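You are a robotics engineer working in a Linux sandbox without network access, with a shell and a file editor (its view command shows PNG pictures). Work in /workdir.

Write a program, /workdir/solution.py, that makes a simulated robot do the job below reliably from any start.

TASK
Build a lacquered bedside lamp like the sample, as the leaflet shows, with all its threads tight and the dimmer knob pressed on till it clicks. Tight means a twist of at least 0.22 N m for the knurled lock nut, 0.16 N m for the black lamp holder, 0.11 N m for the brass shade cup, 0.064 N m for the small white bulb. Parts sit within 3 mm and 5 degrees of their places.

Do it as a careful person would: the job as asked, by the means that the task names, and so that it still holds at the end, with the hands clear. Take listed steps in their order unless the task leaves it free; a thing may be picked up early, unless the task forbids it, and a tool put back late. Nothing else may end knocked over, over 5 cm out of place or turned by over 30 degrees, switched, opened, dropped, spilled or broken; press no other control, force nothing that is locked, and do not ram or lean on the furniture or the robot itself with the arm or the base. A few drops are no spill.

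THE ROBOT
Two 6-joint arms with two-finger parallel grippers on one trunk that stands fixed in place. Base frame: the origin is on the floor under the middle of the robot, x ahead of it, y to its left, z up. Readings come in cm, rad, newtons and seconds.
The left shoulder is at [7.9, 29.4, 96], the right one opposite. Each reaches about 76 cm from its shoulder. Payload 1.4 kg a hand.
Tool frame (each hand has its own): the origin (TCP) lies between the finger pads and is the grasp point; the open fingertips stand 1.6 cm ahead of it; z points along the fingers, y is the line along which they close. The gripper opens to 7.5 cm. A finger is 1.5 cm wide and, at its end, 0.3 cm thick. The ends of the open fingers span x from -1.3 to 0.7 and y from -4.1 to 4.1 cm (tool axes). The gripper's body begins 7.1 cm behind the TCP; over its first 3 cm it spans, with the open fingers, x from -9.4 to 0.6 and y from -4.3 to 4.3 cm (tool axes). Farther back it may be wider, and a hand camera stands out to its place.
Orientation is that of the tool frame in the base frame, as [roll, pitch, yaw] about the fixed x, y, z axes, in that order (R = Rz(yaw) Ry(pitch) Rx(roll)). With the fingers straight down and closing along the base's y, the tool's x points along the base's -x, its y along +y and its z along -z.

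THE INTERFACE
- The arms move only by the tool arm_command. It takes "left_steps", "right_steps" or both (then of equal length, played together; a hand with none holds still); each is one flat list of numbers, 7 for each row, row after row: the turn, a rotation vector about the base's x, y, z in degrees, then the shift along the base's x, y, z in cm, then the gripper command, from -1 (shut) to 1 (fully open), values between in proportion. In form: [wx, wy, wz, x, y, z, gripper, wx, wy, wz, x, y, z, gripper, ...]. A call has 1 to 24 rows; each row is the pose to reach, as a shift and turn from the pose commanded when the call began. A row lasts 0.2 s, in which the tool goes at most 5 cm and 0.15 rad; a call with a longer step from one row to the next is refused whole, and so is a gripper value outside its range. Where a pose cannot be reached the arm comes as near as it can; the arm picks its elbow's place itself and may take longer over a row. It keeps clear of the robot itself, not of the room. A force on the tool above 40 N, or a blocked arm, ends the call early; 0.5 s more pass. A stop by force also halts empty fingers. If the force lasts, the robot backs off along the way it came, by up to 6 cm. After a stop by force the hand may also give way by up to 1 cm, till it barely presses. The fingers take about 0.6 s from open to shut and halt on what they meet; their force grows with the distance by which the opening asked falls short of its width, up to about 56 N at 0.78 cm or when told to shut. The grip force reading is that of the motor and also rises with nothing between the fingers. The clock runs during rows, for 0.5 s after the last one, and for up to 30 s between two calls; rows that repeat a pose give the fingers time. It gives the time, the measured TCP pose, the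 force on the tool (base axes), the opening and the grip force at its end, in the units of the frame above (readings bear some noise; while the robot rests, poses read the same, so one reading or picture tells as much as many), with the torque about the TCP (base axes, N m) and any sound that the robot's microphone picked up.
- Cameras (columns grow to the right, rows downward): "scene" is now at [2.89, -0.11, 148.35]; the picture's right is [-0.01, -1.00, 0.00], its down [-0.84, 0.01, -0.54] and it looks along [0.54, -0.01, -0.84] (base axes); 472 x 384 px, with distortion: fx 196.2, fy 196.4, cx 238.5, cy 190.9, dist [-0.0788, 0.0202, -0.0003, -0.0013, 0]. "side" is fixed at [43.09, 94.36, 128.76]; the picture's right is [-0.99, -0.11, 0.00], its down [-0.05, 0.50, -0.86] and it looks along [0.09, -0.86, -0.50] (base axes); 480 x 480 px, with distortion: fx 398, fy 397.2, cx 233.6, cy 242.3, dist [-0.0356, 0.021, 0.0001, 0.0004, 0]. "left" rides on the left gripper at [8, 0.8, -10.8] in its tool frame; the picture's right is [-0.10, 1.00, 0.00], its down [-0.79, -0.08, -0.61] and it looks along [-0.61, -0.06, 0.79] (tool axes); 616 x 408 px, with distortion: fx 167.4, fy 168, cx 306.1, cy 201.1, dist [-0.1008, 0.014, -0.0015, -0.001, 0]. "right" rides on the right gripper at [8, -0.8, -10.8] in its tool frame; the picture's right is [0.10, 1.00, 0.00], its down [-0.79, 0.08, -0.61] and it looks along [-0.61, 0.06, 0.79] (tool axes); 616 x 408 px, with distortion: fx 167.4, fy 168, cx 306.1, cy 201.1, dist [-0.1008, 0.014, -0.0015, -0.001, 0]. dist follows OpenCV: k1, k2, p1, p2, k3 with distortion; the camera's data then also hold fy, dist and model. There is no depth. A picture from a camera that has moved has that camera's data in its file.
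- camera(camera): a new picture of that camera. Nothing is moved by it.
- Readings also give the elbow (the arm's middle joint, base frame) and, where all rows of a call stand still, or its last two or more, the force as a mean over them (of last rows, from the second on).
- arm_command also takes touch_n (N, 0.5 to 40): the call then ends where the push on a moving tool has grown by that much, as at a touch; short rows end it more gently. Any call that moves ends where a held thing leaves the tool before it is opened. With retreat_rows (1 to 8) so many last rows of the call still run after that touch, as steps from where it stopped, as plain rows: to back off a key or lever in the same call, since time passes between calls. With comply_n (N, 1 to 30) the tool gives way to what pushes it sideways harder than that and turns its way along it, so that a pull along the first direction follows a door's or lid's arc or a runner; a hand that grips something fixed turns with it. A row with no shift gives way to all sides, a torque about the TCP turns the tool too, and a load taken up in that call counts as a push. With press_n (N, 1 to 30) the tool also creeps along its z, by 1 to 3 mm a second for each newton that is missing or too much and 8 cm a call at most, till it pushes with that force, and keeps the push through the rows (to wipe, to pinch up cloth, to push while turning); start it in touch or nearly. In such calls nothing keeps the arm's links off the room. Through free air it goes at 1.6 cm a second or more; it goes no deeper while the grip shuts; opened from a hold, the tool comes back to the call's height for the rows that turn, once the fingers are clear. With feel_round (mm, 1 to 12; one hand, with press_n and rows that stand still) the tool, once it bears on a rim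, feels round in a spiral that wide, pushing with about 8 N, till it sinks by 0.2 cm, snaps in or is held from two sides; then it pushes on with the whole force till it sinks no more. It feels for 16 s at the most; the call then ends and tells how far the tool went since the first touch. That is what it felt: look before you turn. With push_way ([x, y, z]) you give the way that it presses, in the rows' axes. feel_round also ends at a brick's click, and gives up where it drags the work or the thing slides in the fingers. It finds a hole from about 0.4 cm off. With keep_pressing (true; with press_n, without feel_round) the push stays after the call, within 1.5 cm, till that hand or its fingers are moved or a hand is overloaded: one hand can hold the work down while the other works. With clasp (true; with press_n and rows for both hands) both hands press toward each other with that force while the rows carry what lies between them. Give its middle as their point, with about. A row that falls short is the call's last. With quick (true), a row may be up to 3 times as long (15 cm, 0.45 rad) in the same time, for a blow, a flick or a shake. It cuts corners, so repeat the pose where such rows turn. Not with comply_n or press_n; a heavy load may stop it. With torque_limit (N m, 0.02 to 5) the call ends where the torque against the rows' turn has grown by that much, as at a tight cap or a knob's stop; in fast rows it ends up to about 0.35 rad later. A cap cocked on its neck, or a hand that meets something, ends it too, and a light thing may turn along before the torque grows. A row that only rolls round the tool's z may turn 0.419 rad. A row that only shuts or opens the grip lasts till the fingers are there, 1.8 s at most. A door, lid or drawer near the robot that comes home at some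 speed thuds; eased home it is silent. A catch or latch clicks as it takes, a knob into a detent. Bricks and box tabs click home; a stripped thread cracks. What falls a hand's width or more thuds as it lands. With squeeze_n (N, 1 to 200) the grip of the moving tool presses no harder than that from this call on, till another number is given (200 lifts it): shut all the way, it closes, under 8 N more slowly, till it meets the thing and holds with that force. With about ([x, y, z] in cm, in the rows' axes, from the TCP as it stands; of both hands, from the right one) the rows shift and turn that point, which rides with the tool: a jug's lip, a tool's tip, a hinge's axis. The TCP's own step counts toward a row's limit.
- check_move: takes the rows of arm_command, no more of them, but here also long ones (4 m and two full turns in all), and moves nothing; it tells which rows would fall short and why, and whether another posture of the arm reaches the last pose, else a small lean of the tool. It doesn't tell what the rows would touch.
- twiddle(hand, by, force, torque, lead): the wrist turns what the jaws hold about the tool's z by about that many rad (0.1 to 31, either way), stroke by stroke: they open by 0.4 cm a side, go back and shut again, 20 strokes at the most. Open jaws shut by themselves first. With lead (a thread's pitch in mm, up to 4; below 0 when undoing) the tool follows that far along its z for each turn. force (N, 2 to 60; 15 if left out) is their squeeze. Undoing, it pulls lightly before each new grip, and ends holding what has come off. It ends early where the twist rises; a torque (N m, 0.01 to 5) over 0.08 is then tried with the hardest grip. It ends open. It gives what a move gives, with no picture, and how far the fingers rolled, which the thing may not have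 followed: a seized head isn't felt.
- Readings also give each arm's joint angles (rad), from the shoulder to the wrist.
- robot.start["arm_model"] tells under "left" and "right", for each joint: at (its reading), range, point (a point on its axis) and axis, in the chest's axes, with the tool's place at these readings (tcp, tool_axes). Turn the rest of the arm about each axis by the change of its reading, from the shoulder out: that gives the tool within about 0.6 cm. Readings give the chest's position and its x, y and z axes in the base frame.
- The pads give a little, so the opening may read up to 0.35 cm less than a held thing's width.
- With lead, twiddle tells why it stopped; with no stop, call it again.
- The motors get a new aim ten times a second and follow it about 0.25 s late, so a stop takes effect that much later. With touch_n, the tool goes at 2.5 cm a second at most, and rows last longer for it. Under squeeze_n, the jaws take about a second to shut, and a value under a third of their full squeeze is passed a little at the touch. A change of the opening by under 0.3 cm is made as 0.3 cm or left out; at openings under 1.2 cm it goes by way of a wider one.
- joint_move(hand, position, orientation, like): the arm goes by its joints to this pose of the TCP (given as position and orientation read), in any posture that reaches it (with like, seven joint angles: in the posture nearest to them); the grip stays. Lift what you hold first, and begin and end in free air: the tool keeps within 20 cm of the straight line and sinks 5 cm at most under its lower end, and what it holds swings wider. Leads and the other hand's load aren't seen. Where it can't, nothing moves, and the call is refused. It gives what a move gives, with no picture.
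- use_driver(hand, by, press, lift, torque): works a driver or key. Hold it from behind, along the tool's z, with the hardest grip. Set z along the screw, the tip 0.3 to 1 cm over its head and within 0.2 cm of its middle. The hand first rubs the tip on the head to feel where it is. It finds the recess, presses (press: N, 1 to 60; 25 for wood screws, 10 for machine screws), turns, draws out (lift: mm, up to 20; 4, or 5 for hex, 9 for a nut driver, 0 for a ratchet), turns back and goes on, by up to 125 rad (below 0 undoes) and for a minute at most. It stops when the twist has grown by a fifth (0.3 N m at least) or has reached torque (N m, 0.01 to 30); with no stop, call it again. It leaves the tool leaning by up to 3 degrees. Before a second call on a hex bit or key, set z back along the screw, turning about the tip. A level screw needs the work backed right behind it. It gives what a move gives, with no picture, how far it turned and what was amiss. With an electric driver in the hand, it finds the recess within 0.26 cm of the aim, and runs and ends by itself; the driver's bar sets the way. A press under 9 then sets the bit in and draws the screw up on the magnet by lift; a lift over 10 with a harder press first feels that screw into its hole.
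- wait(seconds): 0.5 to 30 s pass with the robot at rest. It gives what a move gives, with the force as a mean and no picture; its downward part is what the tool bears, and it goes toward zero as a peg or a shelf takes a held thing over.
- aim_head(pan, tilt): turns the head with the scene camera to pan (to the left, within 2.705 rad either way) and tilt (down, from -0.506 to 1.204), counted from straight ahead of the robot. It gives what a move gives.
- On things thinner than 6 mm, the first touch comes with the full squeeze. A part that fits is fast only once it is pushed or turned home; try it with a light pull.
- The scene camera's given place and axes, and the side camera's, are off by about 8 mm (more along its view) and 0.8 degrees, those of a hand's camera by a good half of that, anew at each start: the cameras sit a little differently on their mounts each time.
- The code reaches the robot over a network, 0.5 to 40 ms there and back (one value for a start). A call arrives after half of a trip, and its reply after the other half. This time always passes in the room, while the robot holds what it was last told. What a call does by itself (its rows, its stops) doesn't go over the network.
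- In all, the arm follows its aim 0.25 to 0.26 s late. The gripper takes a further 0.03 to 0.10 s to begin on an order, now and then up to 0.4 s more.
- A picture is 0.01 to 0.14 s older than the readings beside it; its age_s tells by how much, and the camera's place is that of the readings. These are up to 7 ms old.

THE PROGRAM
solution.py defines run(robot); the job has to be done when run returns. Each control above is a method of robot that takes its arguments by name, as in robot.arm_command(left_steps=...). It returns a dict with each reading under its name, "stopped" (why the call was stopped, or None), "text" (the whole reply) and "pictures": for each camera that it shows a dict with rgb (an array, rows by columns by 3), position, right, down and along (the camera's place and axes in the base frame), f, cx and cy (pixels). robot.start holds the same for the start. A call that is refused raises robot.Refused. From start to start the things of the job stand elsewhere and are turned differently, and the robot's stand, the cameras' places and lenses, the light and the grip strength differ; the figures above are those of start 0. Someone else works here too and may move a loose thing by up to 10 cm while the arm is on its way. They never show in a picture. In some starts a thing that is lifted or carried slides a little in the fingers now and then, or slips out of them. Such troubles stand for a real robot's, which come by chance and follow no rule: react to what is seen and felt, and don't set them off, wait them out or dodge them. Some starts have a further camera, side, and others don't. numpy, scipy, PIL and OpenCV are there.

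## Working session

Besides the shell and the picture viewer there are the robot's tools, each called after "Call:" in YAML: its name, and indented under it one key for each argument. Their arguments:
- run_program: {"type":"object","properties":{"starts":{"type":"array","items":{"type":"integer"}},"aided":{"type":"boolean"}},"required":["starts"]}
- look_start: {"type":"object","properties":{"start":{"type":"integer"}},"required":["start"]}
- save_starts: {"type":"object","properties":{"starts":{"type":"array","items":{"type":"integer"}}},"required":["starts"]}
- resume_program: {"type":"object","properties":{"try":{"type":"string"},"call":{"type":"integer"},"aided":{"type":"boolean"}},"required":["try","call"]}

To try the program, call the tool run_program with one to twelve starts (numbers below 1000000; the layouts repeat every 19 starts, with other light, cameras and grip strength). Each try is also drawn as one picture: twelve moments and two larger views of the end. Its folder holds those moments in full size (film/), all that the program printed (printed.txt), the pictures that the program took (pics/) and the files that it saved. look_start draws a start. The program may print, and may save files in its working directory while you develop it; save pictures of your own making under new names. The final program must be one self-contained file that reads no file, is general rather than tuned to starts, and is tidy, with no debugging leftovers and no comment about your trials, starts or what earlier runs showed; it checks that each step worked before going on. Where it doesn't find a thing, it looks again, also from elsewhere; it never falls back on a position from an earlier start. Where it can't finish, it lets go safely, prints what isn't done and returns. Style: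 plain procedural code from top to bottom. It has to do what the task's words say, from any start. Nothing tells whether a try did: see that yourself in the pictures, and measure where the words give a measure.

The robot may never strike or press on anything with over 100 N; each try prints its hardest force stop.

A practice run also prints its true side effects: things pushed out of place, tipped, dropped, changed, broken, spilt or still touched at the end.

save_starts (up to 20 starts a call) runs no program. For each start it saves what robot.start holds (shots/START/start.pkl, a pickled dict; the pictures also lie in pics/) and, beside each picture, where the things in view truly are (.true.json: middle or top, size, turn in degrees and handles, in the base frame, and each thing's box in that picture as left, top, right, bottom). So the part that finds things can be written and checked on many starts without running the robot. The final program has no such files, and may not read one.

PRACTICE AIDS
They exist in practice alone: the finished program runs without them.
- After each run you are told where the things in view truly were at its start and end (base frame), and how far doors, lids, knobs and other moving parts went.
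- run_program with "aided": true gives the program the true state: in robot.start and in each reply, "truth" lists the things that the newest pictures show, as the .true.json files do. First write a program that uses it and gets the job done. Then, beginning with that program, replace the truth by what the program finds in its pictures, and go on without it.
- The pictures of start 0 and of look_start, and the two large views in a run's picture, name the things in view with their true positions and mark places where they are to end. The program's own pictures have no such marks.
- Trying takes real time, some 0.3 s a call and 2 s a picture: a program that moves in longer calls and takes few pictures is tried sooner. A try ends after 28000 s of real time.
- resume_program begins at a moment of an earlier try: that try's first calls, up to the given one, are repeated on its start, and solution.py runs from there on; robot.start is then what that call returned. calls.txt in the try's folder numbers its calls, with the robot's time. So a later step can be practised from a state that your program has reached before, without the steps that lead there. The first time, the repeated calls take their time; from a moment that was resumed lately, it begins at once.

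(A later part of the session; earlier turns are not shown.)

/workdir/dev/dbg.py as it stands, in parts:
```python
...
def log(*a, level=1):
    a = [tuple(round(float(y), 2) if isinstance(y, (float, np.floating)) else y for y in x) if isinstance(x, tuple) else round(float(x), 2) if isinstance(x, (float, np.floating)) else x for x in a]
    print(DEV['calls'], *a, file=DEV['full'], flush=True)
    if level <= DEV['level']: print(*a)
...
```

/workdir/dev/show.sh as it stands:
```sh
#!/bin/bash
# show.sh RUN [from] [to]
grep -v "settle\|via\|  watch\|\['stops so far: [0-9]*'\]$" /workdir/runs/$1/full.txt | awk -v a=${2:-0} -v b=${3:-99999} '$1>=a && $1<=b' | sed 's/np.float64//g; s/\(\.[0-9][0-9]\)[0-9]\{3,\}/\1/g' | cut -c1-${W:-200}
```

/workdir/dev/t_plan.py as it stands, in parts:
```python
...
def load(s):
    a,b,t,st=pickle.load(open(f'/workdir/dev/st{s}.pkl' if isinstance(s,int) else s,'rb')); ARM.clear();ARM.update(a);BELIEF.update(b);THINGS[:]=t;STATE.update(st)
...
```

```bash
cd /workdir && a=$(grep "checkpoint neck" runs/024_start14/full.txt | cut -d' ' -f1); W=330 dev/show.sh 024_start14 $a $((a+130)) | grep -v "^[0-9]* *follow\|absent" | head -60; echo; for s in 14 5 16 0; do echo == $s; grep ">>" runs/024_start$s/full.txt | cut -c1-330 | tail -12; done
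```

```text
344   placed neck 9 [((0.73), 14), ((0.72), 15)] [(0.20), (0.48)] [ 0.01  0.   -0.01  0.    0.    0.  ] [43.37  5.3 ] [{'centre': [45.0, 5.0, 91.0], 'yaw': 133.0, 'tilt': 0, 'foot_top_z': [90.3, 91.7]}]
344 == checkpoint neck 9 call 344 t 579.9 real 748
344   pick nut 10 right 42 0.0 4.7 0.39 [25.11 -3.8  74.  ] [-0. -0.  1.]
345    >> 345 arm_command ["right hand out of reach, approached as far as the arm can: row 18 (row 18: the arm would meet the robot's body; short by 0.4 cm and 0.0 rad)"]
345 TROUBLE nut 10 584.4 the right arm fell short of its place
347    >> 347 arm_command ["right hand out of reach, approached as far as the arm can: row 2 (row 2: the arm would meet the robot's body; short by 0.7 cm and 0.0 rad)"]
378   pick nut 10 right 42 0.23 4.7 0.08 [25.08 -3.81 74.  ] [-0. -0.  1.]
380    >> 380 arm_command ["right hand out of reach, approached as far as the arm can: row 13 (row 13: the arm would meet the robot's body; short by 0.4 cm and 0.0 rad)"]
381 TROUBLE nut 10 654.3 the right arm fell short of its place
384    >> 384 arm_command ["right hand out of reach, approached as far as the arm can: row 3 (row 3: the arm would meet the robot's body; short by 1.0 cm and 0.0 rad)"]
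415   pick nut 10 right 42 0.0 4.7 0.39 [25.06 -3.82 74.  ] [-0. -0.  1.]
417    >> 417 arm_command ["right hand out of reach, approached as far as the arm can: row 13 (row 13: the arm would meet the robot's body; short by 0.5 cm and 0.0 rad)"]
418 TROUBLE nut 10 722.8 the right arm fell short of its place
420    >> 420 arm_command ["right hand out of reach, approached as far as the arm can: row 3 (row 3: the arm would meet the robot's body; short by 0.6 cm and 0.0 rad)"]
448   pick nut 10 right 42 -0.0 4.7 0.38 [25.05 -3.83 74.  ] [-0. -0.  1.]
450    >> 450 arm_command ["right hand out of reach, approached as far as the arm can: row 12 (row 12: the arm would meet the robot's body; short by 0.4 cm and 0.0 rad)"]
451 TROUBLE nut 10 785.0 the right arm fell short of its place
453    >> 453 arm_command ["right hand out of reach, approached as far as the arm can: row 3 (row 3: the arm would meet the robot's body; short by 1.0 cm and 0.0 rad)"]

== 14
486    >> 486 arm_command ["right hand out of reach, approached as far as the arm can: row 3 (row 3: the arm would meet the robot's body; short by 1.0 cm and 0.017 rad)"]
518    >> 518 arm_command ["right hand out of reach, approached as far as the arm can: row 15 (row 15: the arm would meet the robot's body; short by 0.4 cm and 0.0 rad)"]
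522    >> 522 arm_command ["right hand out of reach, approached as far as the arm can: row 3 (row 3: the arm would meet the robot's body; short by 0.7 cm and 0.0 rad)"]
554    >> 554 arm_command ["right hand out of reach, approached as far as the arm can: row 13 (row 13: the arm would meet the robot's body; short by 0.7 cm and 0.017 rad)"]
557    >> 557 arm_command ["right hand out of reach, approached as far as the arm can: row 3 (row 3: the arm would meet the robot's body; short by 0.6 cm and 0.017 rad)"]
1104    >> 1104 arm_command ['stopped in row 18 (left hand): the held thing left the tool; the commanded pose is now the measured one']
1784    >> 1784 arm_command ["right hand out of reach, approached as far as the arm can: row 6 (row 6: the arm would meet the robot's body; short by 2.0 cm and 0.07 rad)"]
1787    >> 1787 arm_command ["right hand out of reach, approached as far as the arm can: row 3 (row 3: the arm would meet the robot's body; short by 1.1 cm and 0.0 rad)"]
1935    >> 1935 arm_command ["right hand out of reach, approached as far as the arm can: row 6 (row 6: the arm would meet the robot's body; short by 2.2 cm and 0.07 rad)"]
1939    >> 1939 arm_command ["right hand out of reach, approached as far as the arm can: row 3 (row 3: the arm would meet the robot's body; short by 1.1 cm and 0.0 rad)"]
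1978    >> 1978 arm_command ["right hand out of reach, approached as far as the arm can: row 7 (row 7: the arm would meet the robot's body; short by 1.5 cm and 0.087 rad)"]
1981    >> 1981 arm_command ["right hand out of reach, approached as far as the arm can: row 3 (row 3: the arm would meet the robot's body; short by 1.1 cm and 0.0 rad)"]
== 5
1388    >> 1388 arm_command ['left hand out of reach, approached as far as the arm can: row 9 (row 9: the arm would meet the other arm; short by 0.9 cm and 0.0 rad)']
1390    >> 1390 arm_command ['right hand out of reach, approached as far as the arm can: row 1 (row 1: the arm would meet the other arm; short by 0.7 cm and 0.0 rad)']
1392    >> 1392 arm_command ['right hand out of reach, approached as far as the arm can: row 2 (row 2: the arm would meet the other arm; short by 1.8 cm and 0.017 rad)']
1394    >> 1394 arm_command ['right hand out of reach, approached as far as the arm can: row 2 (row 2: the arm would meet the other arm; short by 1.6 cm and 0.017 rad)']
1396    >> 1396 arm_command ['right hand out of reach, approached as far as the arm can: row 2 (row 2: the arm would meet the other arm; short by 1.8 cm and 0.017 rad)']
1398    >> 1398 arm_command ['right hand out of reach, approached as far as the arm can: row 2 (row 2: the arm would meet the other arm; short by 1.8 cm and 0.017 rad)']
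1400    >> 1400 arm_command ['right hand out of reach, approached as far as the arm can: row 2 (row 2: the arm would meet the other arm; short by 1.6 cm and 0.017 rad)']
1402    >> 1402 arm_command ['right hand out of reach, approached as far as the arm can: row 2 (row 2: the arm would meet the other arm; short by 1.7 cm and 0.017 rad)']
1404    >> 1404 arm_command ['right hand out of reach, approached as far as the arm can: row 2 (row 2: the arm would meet the other arm; short by 1.7 cm and 0.017 rad)']
== 16
61    >> 61 arm_command ['heard: thud']
381    >> 381 arm_command ['stopped in row 7 (right hand): the held thing left the tool; the commanded pose is now the measured one']
1803    >> 1803 arm_command ['left hand out of reach, approached as far as the arm can: row 12 (row 12: the arm would meet the other arm; short by 0.3 cm and 0.0 rad)']
1804    >> 1804 arm_command ['right hand out of reach, approached as far as the arm can: row 1 (row 1: the arm would meet the other arm; short by 1.2 cm and 0.017 rad)']
1806    >> 1806 arm_command ['right hand out of reach, approached as far as the arm can: row 2 (row 2: the arm would meet the other arm; short by 2.2 cm and 0.035 rad)']
1808    >> 1808 arm_command ['right hand out of reach, approached as far as the arm can: row 2 (row 2: the arm would meet the other arm; short by 2.2 cm and 0.035 rad)']
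== 0
904    >> 904 arm_command ["right hand out of reach, approached as far as the arm can: row 1 (row 1: the arm can't take that pose from this posture; short by 0.0 cm and 0.07 rad)"]
958    >> 958 arm_command ['stopped in row 19 (left hand): the held thing left the tool; the commanded pose is now the measured one']
```

```bash
cd /workdir && for s in 13 17 5 16; do echo "=== $s"; a=$(grep "checkpoint crown" runs/024_start$s/full.txt | cut -d' ' -f1); W=210 dev/show.sh 024_start$s $a $((a+130)) | grep -v "^[0-9]* *follow\|absent" | head -36; done
```

```text
=== 13
1517   placed crown 15 [None, ((0.45), 6)] [0.0, (0.36)] [ 0.   -0.    0.03  0.    0.   -0.  ] [53.92  4.63] [{'centre': [54.0, 3.9, 102.5], 'yaw': -116.0, 'tilt': 0, 'foot_top_z': [101.5, 103.6]}]
1517 == checkpoint crown 15 call 1517 t 2409.4 real 4931
1528   pin 0.2 [-3.44  3.21  2.5 ]
1528   pick knob 16 left 50 -0.0 3.7 0.3 [48.74 -9.49 74.  ] [-0. -0.  1.]
1532   hover (0.82, 36) 0.58 0.0 [0.1  0.03] 1.0
1534   low (0.64, 36) [0.08 0.04]
1538   gripped 1.89 35.8 [1.24 0.   1.68] [-0.77  0.   -0.64]
1540   lifted (0.66, 23) 1.89 [-0.    0.02  0.01  0.    0.   -0.  ]
1548   over None (0.76, 30) (0.53, 18) (0.82, 29) [-0.02  0.02  0.01  0.    0.   -0.  ] [53.9   4.61] 0.13 [ 0. -0.]
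1555   sunk [ 0.09 -0.06  0.3 ] 22.98 []
1557   rest [ 3.52 -3.25  0.09] [ 0.02 -0.  ] 24.44 []
1560    press 4 [-0.9, 0.4, 3.1] [ 0.01 -0.16 -0.2 ] 1.89 
1561    press 7 [0.8, 0.4, 6.5] [-0.06 -0.18 -0.26] 1.89 
1562    press 10 [0.2, -1.1, 7.7] [-0.15 -0.16 -0.35] 1.89 
1563    press 13 [0.2, 1.1, 9.4] [-0.27 -0.16 -0.5 ] 1.89 
1564    press 16 [0.0, -0.1, 13.3] [-0.37 -0.14 -0.61] 1.89 
1565    press 19 [-0.1, 1.7, 16.9] [-0.43 -0.14 -0.72] 1.89 
1566    press 22 [-1.4, 0.6, 18.3] [-0.58 -0.15 -0.84] 1.89 
1567    >> 1567 arm_command ['heard: snap']
1567    press 25 [0.8, 0.3, 22.4] [-0.77 -0.11 -1.1 ] 1.85 snap
1570 == checkpoint knob 16 call 1570 t 2499.4 real 5068
1572 end 2509.3 real 5073
=== 17
1366   placed crown 15 [((0.55), 20), None] [(0.66), 0.0] [-0.01 -0.01  0.01  0.01 -0.01 -0.  ] [48.95 -7.59] [{'centre': [49.4, -8.5, 102.5], 'yaw': 81.0, 'tilt': 0, 'foot_top_z': [101.5, 103.6]}]
1366 == checkpoint crown 15 call 1366 t 2161.9 real 4851
1376   pin 0.14 [-4.42  1.61  2.5 ]
1376 TROUBLE knob 16 2183.1 the knob's pin is not to be seen
1417   pin 0.18 [-4.46  1.49  2.5 ]
1417   pick knob 16 right 50 48.0 3.7 0.75 [ 30.06 -37.97  74.  ] [-0.  0.  1.]
1419   hover (0.81, 36) 0.56 0.0 [-0.16 -0.03] 1.0
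1421   low (0.61, 36) [-0.15 -0.04]
1431   gripped 1.89 36.4 [1.2  0.   1.52] [-0.73  0.   -0.68]
1433   lifted (0.78, 21) 1.89 [-0.    0.02 -0.01  0.   -0.   -0.  ]
1443   over None (0.92, 24) None (0.87, 29) [-0.    0.02 -0.01  0.   -0.   -0.  ] [48.97 -7.6 ] 0.19 [0. 0.]
1453   sunk [0.09 0.1  0.44] 15.42 []
1455   rest [ 4.51 -1.39  0.01] [0.01 0.02] 22.3 []
1458    press 4 [-3.2, -2.9, 3.1] [ 0.36 -0.1  -0.26] 1.87 
1459    press 7 [-2.8, -2.8, 6.5] [ 0.32 -0.13 -0.3 ] 1.87 
1460    press 10 [-3.4, -3.2, 9.7] [ 0.28 -0.14 -0.35] 1.87 
1461    press 13 [-4.5, -4.3, 12.0] [ 0.27 -0.16 -0.41] 1.87 
1462    >> 1462 arm_command ['heard: snap']
1462    press 16 [-2.4, -2.5, 14.4] [ 0.16 -0.24 -0.53] 1.87 snap
1465 == checkpoint knob 16 call 1465 t 2331.7 real 5021
1469 end 2351.8 real 5038
=== 5
1363   placed crown 15 [None, ((0.43), 17)] [0.0, (0.40)] [ 0.    0.    0.02  0.    0.   -0.  ] [52.54 -4.58] [{'centre': [54.5, -4.6, 102.5], 'yaw': 64.0, 'tilt': 0, 'foot_top_z': [101.5, 103.6]}]
1363 == checkpoint crown 15 call 1363 t 2227.6 real 4545
1373   pin 0.19 [-4.07  2.35  2.5 ]
1373   pick knob 16 right 50 -12.0 3.7 0.3 [ 54.52 -35.2   74.  ] [-0. -0.  1.]
1375   hover (0.75, 36) 0.53 0.0 [-0.06 -0.05] 1.0
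1377   low (0.6, 36) [-0.04 -0.07]
1381   gripped 1.89 37.3 [1.17 0.   1.73] [-0.77  0.   -0.64]
1383   lifted (0.51, 24) 1.89 [ 0.02  0.01  0.02  0.    0.   -0.  ]
1388    >> 1388 arm_command ['left hand out of reach, approached as far as the arm can: row 9 (row 9: the arm would meet the other arm; short by 0.9 cm and 0.0 rad)']
1389 TROUBLE knob 16 2279.1 the left arm fell short of its place
1390    >> 1390 arm_command ['right hand out of reach, approached as far as the arm can: row 1 (row 1: the arm would meet the other arm; short by 0.7 cm and 0.0 rad)']
1390 TROUBLE knob 16 2279.9 the right arm fell short of its place
1392    >> 1392 arm_command ['right hand out of reach, approached as far as the arm can: row 2 (row 2: the arm would meet the other arm; short by 1.8 cm and 0.017 rad)']
1392 TROUBLE knob 16 2281.8 the right arm fell short of its place
1394    >> 1394 arm_command ['right hand out of reach, approached as far as the arm can: row 2 (row 2: the arm would meet the other arm; short by 1.6 cm and 0.017 rad)']
1394 TROUBLE knob 16 2283.7 the right arm fell short of its place
1396    >> 1396 arm_command ['right hand out of reach, approached as far as the arm can: row 2 (row 2: the arm would meet the other arm; short by 1.8 cm and 0.017 rad)']
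1396 TROUBLE knob 16 2285.7 the right arm fell short of its place
1398    >> 1398 arm_command ['right hand out of reach, approached as far as the arm can: row 2 (row 2: the arm would meet the other arm; short by 1.8 cm and 0.017 rad)']
1398 TROUBLE knob 16 2287.6 the right arm fell short of its place
1400    >> 1400 arm_command ['right hand out of reach, approached as far as the arm can: row 2 (row 2: the arm would meet the other arm; short by 1.6 cm and 0.017 rad)']
1400 TROUBLE knob 16 2289.5 the right arm fell short of its place
1402    >> 1402 arm_command ['right hand out of reach, approached as far as the arm can: row 2 (row 2: the arm would meet the other arm; short by 1.7 cm and 0.017 rad)']
1402 TROUBLE knob 16 2291.5 the right arm fell short of its place
1404    >> 1404 arm_command ['right hand out of reach, approached as far as the arm can: row 2 (row 2: the arm would meet the other arm; short by 1.7 cm and 0.017 rad)']
1409 end 2312.2 real 4617
=== 16
1452   placed crown 15 [((0.40), 20), None] [(0.66), 0.0] [ 0.01  0.02 -0.    0.01 -0.    0.  ] [47.39  0.92] [{'centre': [48.7, 1.0, 102.5], 'yaw': 109.0, 'tilt': 0, 'foot_top_z': [101.5, 103.6]}]
1452 == checkpoint crown 15 call 1452 t 2303.1 real 5383
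1462   pin 0.18 [-3.32  3.32  2.5 ]
1462   pick knob 16 right 50 -0.0 3.7 0.0 [ 64.88 -21.31  74.  ] [ 0. -0.  1.]
1465   hover (0.56, 36) 0.42 0.0 [-0.02 -0.01] 1.0
1467   low (0.62, 36) [-0.01 -0.02]
1476   gripped 1.89 35.8 [1.09 0.   1.75] [-0.77  0.   -0.64]
1478   lifted (0.36, 22) 1.89 [-0.05  0.01 -0.04 -0.   -0.    0.  ]
1483 TROUBLE knob 16 2369.2 the left arm finds no clear way
1486   setting knob 16 right lean 50.22 (array([ 45., -15.,  74.]), 50.22, 21.02) 0.1
1532   pin 0.26 [-3.35  3.29  2.5 ]
1532   pick knob 16 right 50 -0.0 3.7 0.21 [ 45.03 -14.9   74.  ] [-0. -0.  1.]
1534   hover (0.8, 36) 0.57 0.0 [-0.01  0.06] 1.0
1536   low (0.65, 36) [-0.    0.07]
1541   gripped 1.89 35.8 [0.91 0.   1.72] [-0.76  0.   -0.65]
1543   lifted (0.52, 22) 1.89 [ 0.04  0.    0.02 -0.   -0.    0.  ]
1547 TROUBLE knob 16 2495.3 the left arm finds no clear way
1550   setting knob 16 right lean 49.48 (array([ 45., -21.,  74.]), 49.48, 12.97) 0.1
```

```bash
cd /workdir && for s in 14 15; do echo "=== $s"; a=$(grep "checkpoint crown" runs/024_start$s/full.txt | cut -d' ' -f1); W=210 dev/show.sh 024_start$s $a $((a+400)) | grep -v "^[0-9]* *follow\|absent" | head -36; done; cat dev/off.py
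```

```text
=== 14
1778   placed crown 15 [None, ((0.54), 18)] [0.0, (0.32)] [ 0.02 -0.05 -0.05 -0.01 -0.05  0.  ] [44. 14.] [{'centre': [45.7, 13.6, 102.5], 'yaw': 157.0, 'tilt': 0, 'foot_top_z': [101.5, 103.6]}]
1778 == checkpoint crown 15 call 1778 t 2915.1 real 5494
1783   pin 0.3 [-4.7   0.21  2.5 ]
1783   pick knob 16 right 50 -48.0 3.7 1.2 [ 24.55 -10.41  74.  ] [0. 0. 1.]
1784    >> 1784 arm_command ["right hand out of reach, approached as far as the arm can: row 6 (row 6: the arm would meet the robot's body; short by 2.0 cm and 0.07 rad)"]
1785 TROUBLE knob 16 2929.3 the right arm fell short of its place
1787    >> 1787 arm_command ["right hand out of reach, approached as far as the arm can: row 3 (row 3: the arm would meet the robot's body; short by 1.1 cm and 0.0 rad)"]
1827   pin 0.1 [-4.67 -0.53  2.5 ]
1827 TROUBLE knob 16 3015.3 the knob's pin is not to be seen
1867   pin 0.13 [-4.39  1.68  2.5 ]
1867 TROUBLE knob 16 3097.9 the knob's pin is not to be seen
1903   pin 0.02 [-3.9  -2.63  2.5 ]
1903 TROUBLE knob 16 3177.5 the knob's pin is not to be seen
1934   pin 0.31 [-4.7  -0.16  2.5 ]
1934   pick knob 16 right 50 -48.0 3.7 0.75 [ 24.57 -10.45  74.  ] [0. 0. 1.]
1935    >> 1935 arm_command ["right hand out of reach, approached as far as the arm can: row 6 (row 6: the arm would meet the robot's body; short by 2.2 cm and 0.07 rad)"]
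1936 TROUBLE knob 16 3235.3 the right arm fell short of its place
1939    >> 1939 arm_command ["right hand out of reach, approached as far as the arm can: row 3 (row 3: the arm would meet the robot's body; short by 1.1 cm and 0.0 rad)"]
1977   pin 0.16 [-4.68  0.41  2.5 ]
1977   pick knob 16 right 50 -60.0 3.7 1.37 [ 24.59 -10.44  74.  ] [0. 0. 1.]
1978    >> 1978 arm_command ["right hand out of reach, approached as far as the arm can: row 7 (row 7: the arm would meet the robot's body; short by 1.5 cm and 0.087 rad)"]
1979 TROUBLE knob 16 3318.3 the right arm fell short of its place
1981    >> 1981 arm_command ["right hand out of reach, approached as far as the arm can: row 3 (row 3: the arm would meet the robot's body; short by 1.1 cm and 0.0 rad)"]
2017   pin 0.13 [-4.21  2.1   2.5 ]
2017 TROUBLE knob 16 3392.4 the knob's pin is not to be seen
2054   pin 0.02 [-2.96 -3.65  2.5 ]
2054 TROUBLE knob 16 3478.0 the knob's pin is not to be seen
2059 end 3489.6 real 5890
=== 15
1122   placed crown 15 [None, ((0.62), 18)] [0.0, (0.3125)] [ 0.12 -0.07 -0.1  -0.01 -0.03  0.  ] [51.89 10.4 ] [{'centre': [51.6, 10.6, 102.5], 'yaw': -144.0, 'tilt': 0, 'foot_top_z': [101.5, 103.6]}]
1122 == checkpoint crown 15 call 1122 t 1874.7 real 4166
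1132   pin 0.13 [-2.7   3.85  2.5 ]
1132 TROUBLE knob 16 1894.2 the knob's pin is not to be seen
1173   pin 0.13 [-2.7   3.85  2.5 ]
1173 TROUBLE knob 16 1968.6 the knob's pin is not to be seen
1216   pin 0.19 [-2.7   3.85  2.5 ]
1216 TROUBLE knob 16 2048.7 no hand can take the knob
1259   pin 0.21 [-2.7   3.85  2.5 ]
1259 TROUBLE knob 16 2132.4 no hand can take the knob
1301   pin 0.13 [-2.7   3.85  2.5 ]
1301 TROUBLE knob 16 2212.0 the knob's pin is not to be seen
1342   pin 0.18 [-2.7   3.85  2.5 ]
1342 TROUBLE knob 16 2286.3 no hand can take the knob
1386   pin 0.19 [-2.7   3.85  2.5 ]
1386 TROUBLE knob 16 2370.6 no hand can take the knob
1429   pin 0.17 [-2.99  3.63  2.5 ]
1429 TROUBLE knob 16 2453.3 no hand can take the knob
1434 end 2465.9 real 4538
"""offline harness: loads src/*.py, replays pictures of a logged run"""
import sys, glob, pickle, json, time
sys.path.insert(0,'/workdir/dev')
for f in sorted(glob.glob('/workdir/src/*.py')): exec(compile(open(f).read(),f,'exec'),globals())
from camlib import truth
from PIL import Image
np.set_printoptions(precision=3,suppress=True,linewidth=220)
class Fake:
    pass
def survey_pictures(s):
    L=pickle.load(open(glob.glob(f'/workdir/runs/00[89]_start{s}')[0]+'/log.pkl','rb'))
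    r=Fake(); r.start=L['start']; ARM.clear(); THINGS.clear(); STATE.clear(); STATE['calibrated']=False
    set_up_arms(r); reset_belief(); pics=[]
    for name,kw,rep in L['log']:
        if name=='camera': pics.append(develop(rep['pictures'][kw['camera']],kw['camera']))
        else: read(rep)
    return pics
def tile(ims,cols,out='/workdir/v/m.png'):
    h=max(i.shape[0] for i in ims);w=max(i.shape[1] for i in ims)
    W=np.zeros((h*((len(ims)+cols-1)//cols),w*cols,3),np.uint8)
    for k,i in enumerate(ims): W[k//cols*h:k//cols*h+i.shape[0],k%cols*w:k%cols*w+i.shape[1]]=i
    Image.fromarray(W).save(out)
COL=dict(red=(255,0,0),yellow=(255,255,0),green=(0,255,0),blue=(0,0,255),black=(255,0,255),white=(0,255,255))
def kind_of(n):
    for k in KINDS:
        if k in n and not (k=='shade' and 'amber' not in n): return k
def check(s):
    P=[];Q=[];bad=[]
    for T in truth(s):
        k=kind_of(T['name']);c=np.array(T['centre'][:2])
        cand=[apply(pose_of(t),[0,0,2.8*(k=='bulb')])[:2] for t in placed_things() if t['kind']==k]
        d=[np.linalg.norm(p-c) for p in cand]
        if not d or min(d)>3: bad.append(k);continue
        P.append(cand[np.argmin(d)]);Q.append(c)
    P=np.array(P);Q=np.array(Q);A=np.c_[np.tile(np.eye(2),(len(P),1)),((P-P.mean(0))[:,::-1]*[-1,1]).ravel(),(P-P.mean(0)).ravel()]
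    x=np.linalg.lstsq(A,(Q-P).ravel(),rcond=None)[0];e=(Q-P).ravel()-A@x
    return bad+[t['kind'] for t in THINGS if t['anchor'] is None],x,np.abs(e).max().round(2),e.std().round(3)
def draw(p,scale=1):
    im=cv2.resize((p['colours']*190).clip(0,255).astype(np.uint8),None,fx=scale,fy=scale,interpolation=cv2.INTER_CUBIC)
    ls=[l for t in placed_things() for l in outlines(p,t['kind'],room_pose(t,p["tools"])[0])]
    if p['camera'] in HANDS: ls+=[outline(p,apply(p['tools'][p['camera']][0],f)) for f in fingers(p[p['camera']]['width'])]
    for l in ls:
        if l:
            for u in l[1]: cv2.circle(im,tuple(((u+.5)*scale-.5).round().astype(int).tolist()),int(scale>2),(0,255,255),-1)
    return im[::-1,::-1] if p['camera'] in HANDS else im
def load_state(f):
    """loads pNNNN.pkl: returns pictures, restores the state"""
    pics,a,b,t,s=pickle.load(open(f,'rb'))
    ARM.clear();ARM.update(a);BELIEF.update(b);THINGS[:]=t;STATE.update(s)
    for p in pics: p['colours']=p['rgb'].astype(np.float32)/ARM.get(p['camera'],STATE)['white']
    return pics
def rect(p,P,half=2.5,n=300,marks=(),gain=190,grid=False):
    """upright view of the plane through P facing the camera; marks: list of 3D point arrays"""
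    C=p['pose'][:3,3];d=P-C;D=np.linalg.norm(d);d=d/D
    r=np.cross(d,[0,0,1]);r/=np.linalg.norm(r);u=np.cross(d,r)
    g=np.linspace(-half,half,n);X,Y=np.meshgrid(g,g)
    uv=project(p,P+X[...,None]*r+Y[...,None]*u).astype(np.float32)
    im=(cv2.remap(p['colours'],uv[...,0],uv[...,1],cv2.INTER_CUBIC)*gain).clip(0,255).astype(np.uint8)
    for M in marks:
        M=np.atleast_2d(M);V=(M-C)*(D/((M-C)@d))[:,None]+C-P
        for x,y in zip(V@r,V@u): cv2.circle(im,(int(round((x/half+1)*(n-1)/2)),int(round((y/half+1)*(n-1)/2))),1,(0,255,255),-1)
    return im
def marks_of(p,t):
    return [l[0] for l in outlines(p,t['kind'],room_pose(t,p['tools'])[0]) if l]
def log(*a,level=1): print(*a)
```

```bash
cd /workdir && W=420 dev/show.sh 024_start0 470 620 | grep -v "^[0-9]* *follow\|absent" | head -40; cat > dev/t_tight.py <<'E'
import pickle,sys,numpy as np
np.set_printoptions(precision=2,suppress=True,linewidth=200)
L=pickle.load(open(f'/workdir/runs/{sys.argv[1]}/log.pkl','rb'))
a,b=int(sys.argv[2]),int(sys.argv[3]);h=sys.argv[4]
for n,name,kw,r,cmd in L:
    if a<=n<=b and name=='arm_command':
        print(n,r['t'],np.array(r[h+'_position']),np.degrees(r[h+'_orientation']).round(1),np.array(r[h+'_force']),np.array(r[h+'_wrist_torque']),r[h+'_width'],((cmd[h]-np.array(r[h+'_joint angles'])[[0,1,3,4,5,6]])*1000).round(0))
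E
```

```text
470    stroke 788.5 1962 [54.73  4.31] 2.81 0.18 [-7.4 -1.6  0.3] [([54.7, 4.8, 92.2], -44.0, 0)]
472     lamp (0.93, 31) [54.67  4.26] [ 0.03 -0.23  0.22]
476    stroke 800.7 2070 [54.67  4.26] 2.82 0.18 [-8.  -1.5 -0.1] [([54.7, 4.8, 92.2], -152.0, 0)]
478     lamp (0.94, 31) [54.66  4.25] [ 0.02 -0.18  0.19]
482    stroke 811.4 2124 [54.66  4.25] 2.81 0.19 [ 5.3 -4.1 -1.3] [([54.7, 4.8, 92.1], 154.0, 0)]
484     lamp (0.93, 31) [54.65  4.25] [ 0.03 -0.23  0.22]
493    free [0.14 0.11 0.11 0.1  0.1  0.11 0.09 0.12 0.12]
495     lamp (0.93, 31) [54.65  4.24] [ 0.04 -0.19  0.25]
515    window 2195 [0.04 0.04 0.05 0.1  0.11 0.09 0.1  0.13 0.15 0.16 0.17 0.19 0.18 0.21 0.22 0.23 0.19] [([54.7, 4.8, 92.1], 84.0, 0)]
517     lamp (0.93, 31) [54.67  4.3 ] [ 0.01 -0.19  0.23]
558    window 2267.0 [0.22 0.21 0.24 0.26 0.31 0.17 0.3  0.23 0.26 0.12 0.3  0.21 0.14 0.26 0.27 0.28 0.22 0.38 0.21 0.26 0.34 0.19 0.42 0.15 0.37 0.22 0.48 0.18 0.33 0.3  0.28 0.34 0.17 0.35 0.19 0.38 0.22 0.36] [([54.9, 5.5, 92.1], 13.0, 0)]
560     lamp (0.84, 31) [54.92  5.02] [ 0.02 -0.2   0.27]
599    tight nut 10 2313.3 46.3 12.8 [0.31 0.32 0.19 0.33 0.28 0.27 0.3  0.24 0.38 0.23 0.35 0.1  0.41 0.14 0.49 0.19 0.37 0.17 0.34 0.3  0.27 0.24 0.42 0.31 0.34 0.37 0.28 0.33 0.38 0.3  0.33 0.37 0.3  0.32 0.34 0.4 ] [([55.1, 6.0, 92.1], -30.0, 0)]
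603 == checkpoint nut 10 call 603 t 972.9 real 2419
603   pick holder 11 right 52 -0.0 4.8 1.3 [ 52.22 -37.99  74.  ] [-0. -0.  1.]
606   hover (0.66, 35) 0.42 0.0 [-0.07  0.09] 1.0
608   low None [-0.07  0.09]
612   gripped 2.96 37.1 [1.04 0.   1.57] [-0.79  0.   -0.61]
614   lifted None 2.96 [0. 0. 0. 0. 0. 0.]
```

```bash
cd /workdir && cat > dev/t_yaw.py <<'E'
import pickle,sys,numpy as np
L=pickle.load(open(f'/workdir/runs/{sys.argv[1]}/log.pkl','rb'))
a,b=int(sys.argv[2]),int(sys.argv[3]);last=None
for n,name,kw,r,cmd in L:
    T=r.get('truth')
    if T and a<=n<=b:
        T=T['things'] if isinstance(T,dict) else T
        o={t['name'].split()[-1]:(t['yaw'],t['centre'][2]) for t in T if any(w in t['name'] for w in('cone','vase','neck','nut','holder','cup','bulb')) and t['centre'][2]>77}
        if o!=last and 'cone' in o: print(n,o)
        last=o
E
python3 dev/t_yaw.py 024_start0 330 740 | cut -c1-200 | uniq -f1 | tail -32; python3 dev/t_yaw.py 024_start13 500 720 | cut -c1-200 | uniq -f1 | head -12
```

```text
648 {'cone': (1.0, 77.4), 'vase': (-126.0, 83.3), 'neck': (-12.0, 90.9), 'nut': (-30.0, 92.1), 'holder': (-52.0, 94.9)}
654 {'cone': (-2.0, 77.4), 'vase': (-129.0, 83.3), 'neck': (-15.0, 90.9), 'nut': (-33.0, 92.1), 'holder': (-160.0, 94.8)}
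659 {'cone': (-2.0, 77.4), 'vase': (-129.0, 83.3), 'neck': (-15.0, 90.9), 'nut': (-33.0, 92.1), 'holder': (-161.0, 94.8)}
660 {'cone': (-2.0, 77.4), 'vase': (-129.0, 83.3), 'neck': (-15.0, 90.9), 'nut': (-33.0, 92.1), 'holder': (92.0, 94.8)}
666 {'cone': (-2.0, 77.4), 'vase': (-129.0, 83.3), 'neck': (-15.0, 90.9), 'nut': (-33.0, 92.1), 'holder': (-16.0, 94.7)}
671 {'cone': (-2.0, 77.4), 'vase': (-129.0, 83.3), 'neck': (-15.0, 90.9), 'nut': (-33.0, 92.1), 'holder': (-17.0, 94.7)}
672 {'cone': (-2.0, 77.4), 'vase': (-129.0, 83.3), 'neck': (-15.0, 90.9), 'nut': (-33.0, 92.1), 'holder': (-125.0, 94.7)}
674 {'cone': (-2.0, 77.4), 'vase': (-129.0, 83.3), 'neck': (-15.0, 90.9), 'nut': (-33.0, 92.1), 'holder': (-124.0, 94.7)}
677 {'cone': (-2.0, 77.4), 'vase': (-129.0, 83.3), 'neck': (-15.0, 90.9), 'nut': (-33.0, 92.1), 'holder': (-125.0, 94.7)}
678 {'cone': (-2.0, 77.4), 'vase': (-129.0, 83.3), 'neck': (-15.0, 90.9), 'nut': (-33.0, 92.1), 'holder': (128.0, 94.6)}
680 {'cone': (-2.0, 77.4), 'vase': (-129.0, 83.3), 'neck': (-15.0, 90.9), 'nut': (-33.0, 92.1), 'holder': (129.0, 94.6)}
683 {'cone': (-2.0, 77.4), 'vase': (-129.0, 83.3), 'neck': (-15.0, 90.9), 'nut': (-33.0, 92.1), 'holder': (128.0, 94.6)}
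684 {'cone': (-2.0, 77.4), 'vase': (-129.0, 83.3), 'neck': (-15.0, 90.9), 'nut': (-33.0, 92.1), 'holder': (20.0, 94.6)}
690 {'cone': (-2.0, 77.4), 'vase': (-129.0, 83.3), 'neck': (-15.0, 90.9), 'nut': (-33.0, 92.1), 'holder': (-88.0, 94.5)}
695 {'cone': (-2.0, 77.4), 'vase': (-129.0, 83.3), 'neck': (-15.0, 90.9), 'nut': (-33.0, 92.1), 'holder': (-89.0, 94.5)}
696 {'cone': (-2.0, 77.4), 'vase': (-129.0, 83.3), 'neck': (-15.0, 90.9), 'nut': (-34.0, 92.1), 'holder': (164.0, 94.5)}
698 {'cone': (-2.0, 77.4), 'vase': (-129.0, 83.3), 'neck': (-15.0, 90.9), 'nut': (-34.0, 92.1), 'holder': (166.0, 94.5)}
702 {'cone': (-2.0, 77.4), 'vase': (-129.0, 83.3), 'neck': (-15.0, 90.9), 'nut': (-34.0, 92.1), 'holder': (110.0, 94.5)}
704 {'cone': (-2.0, 77.4), 'vase': (-129.0, 83.3), 'neck': (-15.0, 90.9), 'nut': (-34.0, 92.1), 'holder': (109.0, 94.5)}
719 {'cone': (-2.0, 77.4), 'vase': (-129.0, 83.3), 'neck': (-15.0, 90.9), 'nut': (-34.0, 92.1), 'holder': (101.0, 94.5)}
720 {'cone': (-2.0, 77.4), 'vase': (-129.0, 83.3), 'neck': (-15.0, 90.9), 'nut': (-34.0, 92.1), 'holder': (93.0, 94.5)}
721 {'cone': (-2.0, 77.4), 'vase': (-129.0, 83.3), 'neck': (-15.0, 90.9), 'nut': (-34.0, 92.1), 'holder': (86.0, 94.5)}
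722 {'cone': (-2.0, 77.4), 'vase': (-129.0, 83.3), 'neck': (-15.0, 90.9), 'nut': (-34.0, 92.1), 'holder': (84.0, 94.5)}
724 {'cone': (-2.0, 77.4), 'vase': (-129.0, 83.3), 'neck': (-15.0, 90.9), 'nut': (-34.0, 92.1), 'holder': (81.0, 94.5)}
725 {'cone': (-2.0, 77.4), 'vase': (-130.0, 83.3), 'neck': (-15.0, 90.9), 'nut': (-34.0, 92.1), 'holder': (80.0, 94.5)}
726 {'cone': (-2.0, 77.4), 'vase': (-130.0, 83.3), 'neck': (-15.0, 90.9), 'nut': (-34.0, 92.1), 'holder': (79.0, 94.5)}
727 {'cone': (-2.0, 77.4), 'vase': (-130.0, 83.3), 'neck': (-15.0, 90.9), 'nut': (-34.0, 92.1), 'holder': (78.0, 94.5)}
728 {'cone': (-2.0, 77.4), 'vase': (-130.0, 83.3), 'neck': (-15.0, 90.9), 'nut': (-34.0, 92.1), 'holder': (77.0, 94.5)}
729 {'cone': (-2.0, 77.4), 'vase': (-130.0, 83.3), 'neck': (-15.0, 90.9), 'nut': (-34.0, 92.1), 'holder': (76.0, 94.5)}
730 {'cone': (-2.0, 77.4), 'vase': (-130.0, 83.3), 'neck': (-15.0, 90.9), 'nut': (-34.0, 92.1), 'holder': (75.0, 94.5)}
732 {'cone': (-3.0, 77.4), 'vase': (-130.0, 83.3), 'neck': (-15.0, 90.9), 'nut': (-34.0, 92.1), 'holder': (74.0, 94.5)}
733 {'cone': (-3.0, 77.4), 'vase': (-130.0, 83.3), 'neck': (-15.0, 90.9), 'nut': (-34.0, 92.1), 'holder': (73.0, 94.5)}
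500 {'cone': (22.0, 77.4), 'vase': (76.0, 83.4), 'neck': (-120.0, 91.0), 'nut': (-121.0, 92.4)}
501 {'cone': (22.0, 77.4), 'vase': (76.0, 83.4), 'neck': (-120.0, 91.0), 'nut': (132.0, 92.3)}
503 {'cone': (22.0, 77.4), 'vase': (76.0, 83.4), 'neck': (-90.0, 91.0), 'nut': (132.0, 92.3)}
507 {'cone': (22.0, 77.4), 'vase': (76.0, 83.4), 'neck': (-90.0, 91.0), 'nut': (25.0, 92.3)}
509 {'cone': (22.0, 77.4), 'vase': (76.0, 83.4), 'neck': (-50.0, 91.0), 'nut': (25.0, 92.3)}
513 {'cone': (22.0, 77.4), 'vase': (76.0, 83.4), 'neck': (-50.0, 91.0), 'nut': (-84.0, 92.2)}
515 {'cone': (22.0, 77.4), 'vase': (76.0, 83.4), 'neck': (-12.0, 91.0), 'nut': (-84.0, 92.2)}
519 {'cone': (22.0, 77.4), 'vase': (76.0, 83.4), 'neck': (-12.0, 91.0), 'nut': (168.0, 92.2)}
521 {'cone': (22.0, 77.4), 'vase': (76.0, 83.4), 'neck': (26.0, 91.0), 'nut': (168.0, 92.2)}
525 {'cone': (22.0, 77.4), 'vase': (76.0, 83.4), 'neck': (26.0, 91.0), 'nut': (113.0, 92.2)}
538 {'cone': (22.0, 77.4), 'vase': (76.0, 83.4), 'neck': (25.0, 91.0), 'nut': (113.0, 92.2)}
542 {'cone': (22.0, 77.4), 'vase': (76.0, 83.4), 'neck': (25.0, 91.0), 'nut': (106.0, 92.1)}
```

```bash
cd /workdir && cat > dev/t_tight.py <<'E'
import pickle,sys,numpy as np
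np.set_printoptions(precision=2,suppress=True,linewidth=200)
L=pickle.load(open(f'/workdir/runs/{sys.argv[1]}/log.pkl','rb'))
a,b=int(sys.argv[2]),int(sys.argv[3]);h=sys.argv[4];word=sys.argv[5]
for n,name,kw,r,cmd in L:
    if a<=n<=b and name=='arm_command':
        T=r.get('truth') or []
        T=T['things'] if isinstance(T,dict) else T
        o={t['name'].split()[-1]:t for t in T}
        if word not in o or 'cone' not in o: print(n,'-');continue
        c=o[word]['centre'];F=np.array(r[h+'_force']);p=np.array(r[h+'_position'])
        print(n,r['t'],'base',o['cone']['yaw'],o['cone']['centre'][:2],o['cone']['tilt'],'rel',(o['cone']['yaw']-o[word]['yaw'])%360,'hand',round(np.degrees(r[h+'_orientation'][2]),1),F,np.array(r[h+'_wrist_torque']),r[h+'_width'],((cmd[h]-np.array(r[h+'_joint angles'])[[0,1,3,4,5,6]])*1000).round(0))
E
python3 dev/t_tight.py 024_start0 484 600 right nut | cut -c1-190 | awk 'NR<50 || NR%3==0'
```

```text
485 816.1 base 27.0 [54.7, 4.8] 0 rel 233.0 hand -102.0 [-1.4  0.2 -0.8] [ 0.02  0.   -0.01] 7.46 [-1. -2.  4. -3.  0. -2.]
486 817.4 base 27.0 [54.7, 4.8] 0 rel 233.0 hand -102.0 [-1.  -0.3 -0.6] [0.04 0.   0.  ] 7.46 [-1. -2.  4. -3.  0. -2.]
487 818.8 base 27.0 [54.7, 4.8] 0 rel 233.0 hand -102.0 [-0.7  0.1  0.2] [ 0.   -0.02 -0.02] 7.46 [-1. -2.  4. -3.  0. -2.]
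488 820.1 base 27.0 [54.7, 4.8] 0 rel 233.0 hand -102.0 [-0.4 -0.4 -0.6] [-0.04  0.03  0.02] 7.46 [-1. -2.  4. -3.  0. -2.]
489 821.5 base 27.0 [54.7, 4.8] 0 rel 233.0 hand -102.0 [-0.6  0.1 -0.5] [-0.04 -0.02  0.01] 7.46 [-1. -2.  4. -3.  0. -2.]
490 822.9 base 27.0 [54.7, 4.8] 0 rel 233.0 hand -102.0 [-0.4  0.1 -0.6] [0.01 0.   0.03] 7.46 [-1. -2.  4. -3.  0. -2.]
491 824.2 base 27.0 [54.7, 4.8] 0 rel 233.0 hand -102.0 [0.4 0.1 0.2] [ 0.01 -0.02  0.01] 7.46 [-1. -2.  4. -3.  0. -2.]
492 825.6 base 27.0 [54.7, 4.8] 0 rel 233.0 hand -102.0 [-0.8 -0.3 -0.1] [0.   0.   0.01] 7.46 [-1. -2.  4. -3.  0. -2.]
493 826.9 base 27.0 [54.7, 4.8] 0 rel 233.0 hand -102.0 [0.  0.1 0.5] [ 0.   -0.01 -0.02] 7.46 [-1. -2.  4. -3.  0. -2.]
494 830.3 base 27.0 [54.7, 4.8] 0 rel 233.0 hand -102.0 [-1.1  0.2  0. ] [0.01 0.   0.04] 7.46 [-1. -2.  4. -3.  0. -2.]
496 831.2 base 27.0 [54.7, 4.8] 0 rel 233.0 hand -102.0 [ 0.  -0.7 -0.3] [-0.01 -0.01  0.01] 7.46 [-1. -2.  4. -3.  0. -2.]
497 832.7 base 27.0 [54.7, 4.8] 0 rel 233.0 hand -102.0 [ 0.6 -1.1 -0.5] [ 0.   -0.02  0.01] 7.46 [-1. -2.  4. -3.  0. -2.]
498 834.1 base 27.0 [54.7, 4.8] 0 rel 240.0 hand -102.0 [ 0.  -0.4  0.2] [-0.01  0.    0.02] 7.46 [-1. -2.  4. -3.  0. -2.]
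499 835.5 base 27.0 [54.7, 4.8] 0 rel 248.0 hand -102.0 [-0.3  1.3  0.2] [0.01 0.01 0.01] 7.46 [-1. -2.  4. -3.  0. -2.]
500 836.8 base 27.0 [54.7, 4.8] 0 rel 257.0 hand -102.0 [-0.7 -0.3  0.3] [ 0.01 -0.03 -0.01] 7.46 [-1. -2.  4. -3.  0. -2.]
501 838.1 base 27.0 [54.7, 4.8] 0 rel 264.0 hand -102.0 [-0.5 -0.3  0.1] [-0.01  0.03  0.01] 7.46 [-1. -2.  4. -3.  0. -2.]
502 839.5 base 27.0 [54.7, 4.8] 0 rel 267.0 hand -102.0 [ 0.3 -0.2  0.7] [-0.01  0.    0.  ] 7.46 [-1. -2.  4. -3.  0. -2.]
503 840.9 base 26.0 [54.7, 4.8] 0 rel 269.0 hand -102.0 [-0.3  0.5  0.6] [0.03 0.01 0.  ] 7.46 [-1. -2.  4. -3.  0. -2.]
504 842.2 base 26.0 [54.6, 4.8] 0 rel 272.0 hand -102.0 [ 0.  -0.8 -0.1] [ 0.    0.03 -0.02] 7.46 [-1. -2.  4. -3.  0. -2.]
505 843.6 base 26.0 [54.6, 4.8] 0 rel 275.0 hand -102.0 [0.5 0.7 0.4] [0.01 0.02 0.01] 7.46 [-1. -2.  4. -3.  0. -2.]
506 844.9 base 26.0 [54.6, 4.8] 0 rel 278.0 hand -102.0 [-0.4  0.6  0.3] [-0.01  0.05 -0.02] 7.46 [-1. -2.  4. -3.  0. -2.]
507 846.3 base 26.0 [54.6, 4.8] 0 rel 281.0 hand -102.0 [-0.3 -0.2  0.1] [0.03 0.01 0.  ] 7.46 [-1. -2.  4. -3.  0. -2.]
508 847.6 base 26.0 [54.6, 4.8] 0 rel 284.0 hand -102.0 [ 0.  -0.4  0. ] [-0.02  0.01  0.01] 7.46 [-1. -2.  4. -3.  0. -2.]
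509 849.0 base 26.0 [54.6, 4.8] 0 rel 287.0 hand -102.0 [ 0.1 -0.9 -0.7] [0.01 0.03 0.01] 7.46 [-1. -2.  4. -3.  0. -2.]
510 850.4 base 26.0 [54.6, 4.8] 0 rel 290.0 hand -102.0 [-0.4  0.1 -0.1] [-0.02  0.01  0.02] 7.46 [-1. -2.  4. -3.  0. -2.]
511 851.7 base 26.0 [54.6, 4.8] 0 rel 293.0 hand -102.0 [-0.1  1.1 -0.2] [-0.02  0.02 -0.01] 7.46 [-1. -2.  4. -3.  0. -2.]
512 853.1 base 26.0 [54.6, 4.8] 0 rel 296.0 hand -102.0 [-0.3  0.2 -0.8] [-0.01 -0.01  0.04] 7.46 [-1. -2.  4. -3.  0. -2.]
513 854.4 base 26.0 [54.6, 4.8] 0 rel 299.0 hand -102.0 [ 0.4  0.1 -0.1] [-0.02  0.02 -0.01] 7.46 [-1. -2.  4. -3.  0. -2.]
514 855.8 base 26.0 [54.6, 4.8] 0 rel 302.0 hand -102.0 [-0.2  0.7  0.8] [ 0.03 -0.01  0.02] 7.46 [-1. -2.  4. -3.  0. -2.]
516 859.4 base 26.0 [54.6, 4.8] 0 rel 302.0 hand -102.0 [-0.2 -0.3 -0.9] [-0.02  0.02  0.  ] 7.46 [-1. -2.  4. -3.  0. -2.]
518 860.3 base 26.0 [54.6, 4.8] 0 rel 302.0 hand -102.0 [-0.2  0.4 -0.2] [ 0.04 -0.01 -0.03] 7.46 [-1. -2.  4. -3.  0. -2.]
519 861.8 base 26.0 [54.6, 4.8] 0 rel 302.0 hand -102.0 [ 0.4 -0.6 -0.2] [-0.01  0.01  0.04] 7.46 [-1. -2.  4. -3.  0. -2.]
520 863.2 base 23.0 [54.4, 4.8] 0 rel 306.0 hand -102.0 [-0.7  0.6  0. ] [-0.01 -0.01  0.03] 7.46 [-1. -2.  4. -3.  0. -2.]
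521 864.5 base 23.0 [54.4, 4.8] 0 rel 309.0 hand -102.0 [ 0.3 -0.3  0.5] [ 0.02  0.01 -0.01] 7.46 [-1. -2.  4. -3.  0. -2.]
522 865.9 base 23.0 [54.4, 4.8] 0 rel 312.0 hand -102.0 [ 0.7 -0.7  0.2] [0.01 0.03 0.05] 7.46 [-1. -2.  4. -3.  0. -2.]
523 867.2 base 22.0 [54.4, 4.8] 0 rel 314.0 hand -102.0 [-0.4  0.4  0.1] [-0.03 -0.02  0.03] 7.46 [-1. -2.  4. -3.  0. -2.]
524 868.6 base 22.0 [54.4, 4.8] 0 rel 316.0 hand -102.0 [ 0.  -0.1  0.9] [0.01 0.04 0.01] 7.46 [-1. -2.  4. -3.  0. -2.]
525 869.9 base 22.0 [54.4, 4.8] 0 rel 316.0 hand -102.0 [ 0.  -0.6  0.7] [-0.02  0.02  0.  ] 7.46 [-1. -2.  4. -3.  0. -2.]
526 871.3 base 22.0 [54.4, 4.8] 0 rel 319.0 hand -102.0 [ 0.3  0.6 -0.3] [ 0.01 -0.01 -0.05] 7.46 [-1. -2.  4. -3.  0. -2.]
527 872.6 base 22.0 [54.4, 4.8] 0 rel 320.0 hand -102.0 [-0.5 -0.6  0.9] [ 0.   -0.01 -0.02] 7.46 [-1. -2.  4. -3.  0. -2.]
528 874.0 base 21.0 [54.4, 4.9] 0 rel 322.0 hand -102.0 [ 0.2 -0.5 -0.5] [0.02 0.01 0.  ] 7.46 [-1. -2.  4. -3.  0. -2.]
529 875.4 base 21.0 [54.5, 4.9] 0 rel 323.0 hand -102.0 [-0.2 -0.4 -0.2] [0.01 0.04 0.01] 7.46 [-1. -2.  4. -3.  0. -2.]
530 876.7 base 21.0 [54.5, 4.9] 0 rel 326.0 hand -102.0 [ 0.  -0.3  0. ] [-0.02  0.    0.  ] 7.46 [-1. -2.  4. -3.  0. -2.]
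531 878.1 base 21.0 [54.5, 4.9] 0 rel 327.0 hand -102.0 [-1.   0.4  0.3] [ 0.05 -0.02 -0.01] 7.46 [-1. -2.  4. -3.  0. -2.]
532 879.4 base 18.0 [54.6, 5.1] 0 rel 327.0 hand -102.0 [0.5 0.1 0. ] [ 0.02 -0.05 -0.03] 7.46 [-1. -2.  4. -3.  0. -2.]
533 880.8 base 17.0 [54.8, 5.3] 0 rel 328.0 hand -102.0 [0.2 0.1 0.4] [ 0.   -0.05 -0.04] 7.46 [-1. -2.  4. -3.  0. -2.]
534 882.2 base 17.0 [54.8, 5.3] 0 rel 329.0 hand -102.0 [-0.1 -0.5 -0.1] [ 0.03 -0.02  0.03] 7.46 [-1. -2.  4. -3.  0. -2.]
535 883.5 base 16.0 [54.8, 5.3] 0 rel 330.0 hand -102.0 [ 0.7  0.2 -1.1] [ 0.02 -0.01 -0.02] 7.46 [-1. -2.  4. -3.  0. -2.]
536 884.9 base 16.0 [54.8, 5.3] 0 rel 331.0 hand -102.0 [-0.9  0.7 -0.7] [-0.01  0.    0.02] 7.46 [-1. -2.  4. -3.  0. -2.]
538 887.6 base 16.0 [54.8, 5.3] 0 rel 334.0 hand -102.0 [ 0.7 -0.5  0. ] [-0.01  0.    0.  ] 7.46 [-1. -2.  4. -3.  0. -2.]
541 891.9 base 16.0 [54.8, 5.3] 0 rel 338.0 hand -102.0 [ 0.   1.  -0.4] [0.01 0.01 0.02] 7.46 [-1. -2.  4. -3.  0. -2.]
544 896.0 base 16.0 [54.8, 5.3] 0 rel 344.0 hand -102.0 [ 0.4  0.5 -0.3] [ 0.01 -0.02  0.  ] 7.46 [-1. -2.  4. -3.  0. -2.]
547 900.1 base 15.0 [54.8, 5.3] 0 rel 347.0 hand -102.0 [-0.5 -0.1 -0.6] [-0.03  0.    0.01] 7.46 [-1. -2.  4. -3.  0. -2.]
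550 904.1 base 15.0 [54.8, 5.3] 0 rel 352.0 hand -102.0 [ 0.9 -0.1 -0.8] [ 0.   -0.01  0.  ] 7.46 [-1. -2.  4. -3.  0. -2.]
553 908.2 base 13.0 [54.8, 5.4] 0 rel 354.0 hand -102.0 [-0.6  0.4  0.5] [ 0.01 -0.01 -0.03] 7.46 [-1. -2.  4. -3.  0. -2.]
556 912.2 base 12.0 [54.9, 5.5] 0 rel 357.0 hand -102.0 [ 0.4  0.9 -0.4] [-0.01  0.01 -0.01] 7.46 [-1. -2.  4. -3.  0. -2.]
561 918.1 base 12.0 [54.9, 5.5] 0 rel 359.0 hand -102.0 [ 0.6  0.  -0.2] [ 0.    0.03 -0.01] 7.46 [-1. -2.  4. -3.  0. -2.]
564 922.5 base 11.0 [54.9, 5.5] 0 rel 0.0 hand -102.0 [-0.1 -0.9  0.4] [-0.03  0.   -0.01] 7.46 [-1. -2.  4. -3.  0. -2.]
567 926.5 base 10.0 [54.8, 5.6] 0 rel 4.0 hand -102.0 [-0.5 -0.4 -0.7] [ 0.02 -0.02  0.01] 7.46 [-1. -2.  4. -3.  0. -2.]
570 930.6 base 10.0 [54.8, 5.6] 0 rel 7.0 hand -102.0 [-0.1 -0.6 -0.4] [0.03 0.01 0.  ] 7.46 [-1. -2.  4. -3.  0. -2.]
573 934.7 base 8.0 [54.8, 5.6] 0 rel 11.0 hand -102.0 [ 0.1 -0.1 -0.2] [-0.02  0.   -0.03] 7.46 [-1. -2.  4. -3.  0. -2.]
576 938.7 base 7.0 [54.8, 5.7] 0 rel 13.0 hand -102.0 [-0.4  0.5  0. ] [ 0.   -0.05 -0.01] 7.46 [-1. -2.  4. -3.  0. -2.]
579 942.8 base 5.0 [54.9, 5.9] 0 rel 17.0 hand -102.0 [ 0.   0.2 -0.3] [-0.01 -0.03 -0.01] 7.46 [-1. -2.  4. -3.  0. -2.]
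582 946.8 base 3.0 [55.0, 6.0] 0 rel 19.0 hand -102.0 [ 0.5  1.2 -0.1] [0.03 0.   0.03] 7.46 [-1. -2.  4. -3.  0. -2.]
585 950.9 base 2.0 [55.1, 6.1] 0 rel 22.0 hand -102.0 [-0.3 -0.7 -0.2] [0.   0.05 0.02] 7.46 [-1. -2.  4. -3.  0. -2.]
588 955.0 base 2.0 [55.1, 6.1] 0 rel 25.0 hand -102.0 [ 0.5 -0.4  0.2] [ 0.03 -0.01  0.01] 7.46 [-1. -2.  4. -3.  0. -2.]
591 959.1 base 2.0 [55.1, 6.1] 0 rel 27.0 hand -102.0 [-0.1  0.1  0.9] [0.01 0.   0.01] 7.46 [-1. -2.  4. -3.  0. -2.]
594 963.1 base 1.0 [55.1, 6.1] 0 rel 28.0 hand -102.0 [0.4 0.7 0.2] [0.01 0.01 0.02] 7.46 [-1. -2.  4. -3.  0. -2.]
597 967.2 base 1.0 [55.1, 6.1] 0 rel 31.0 hand -102.0 [0.2 0.3 0. ] [-0.01  0.01 -0.01] 7.46 [-1. -2.  4. -3.  0. -2.]
```

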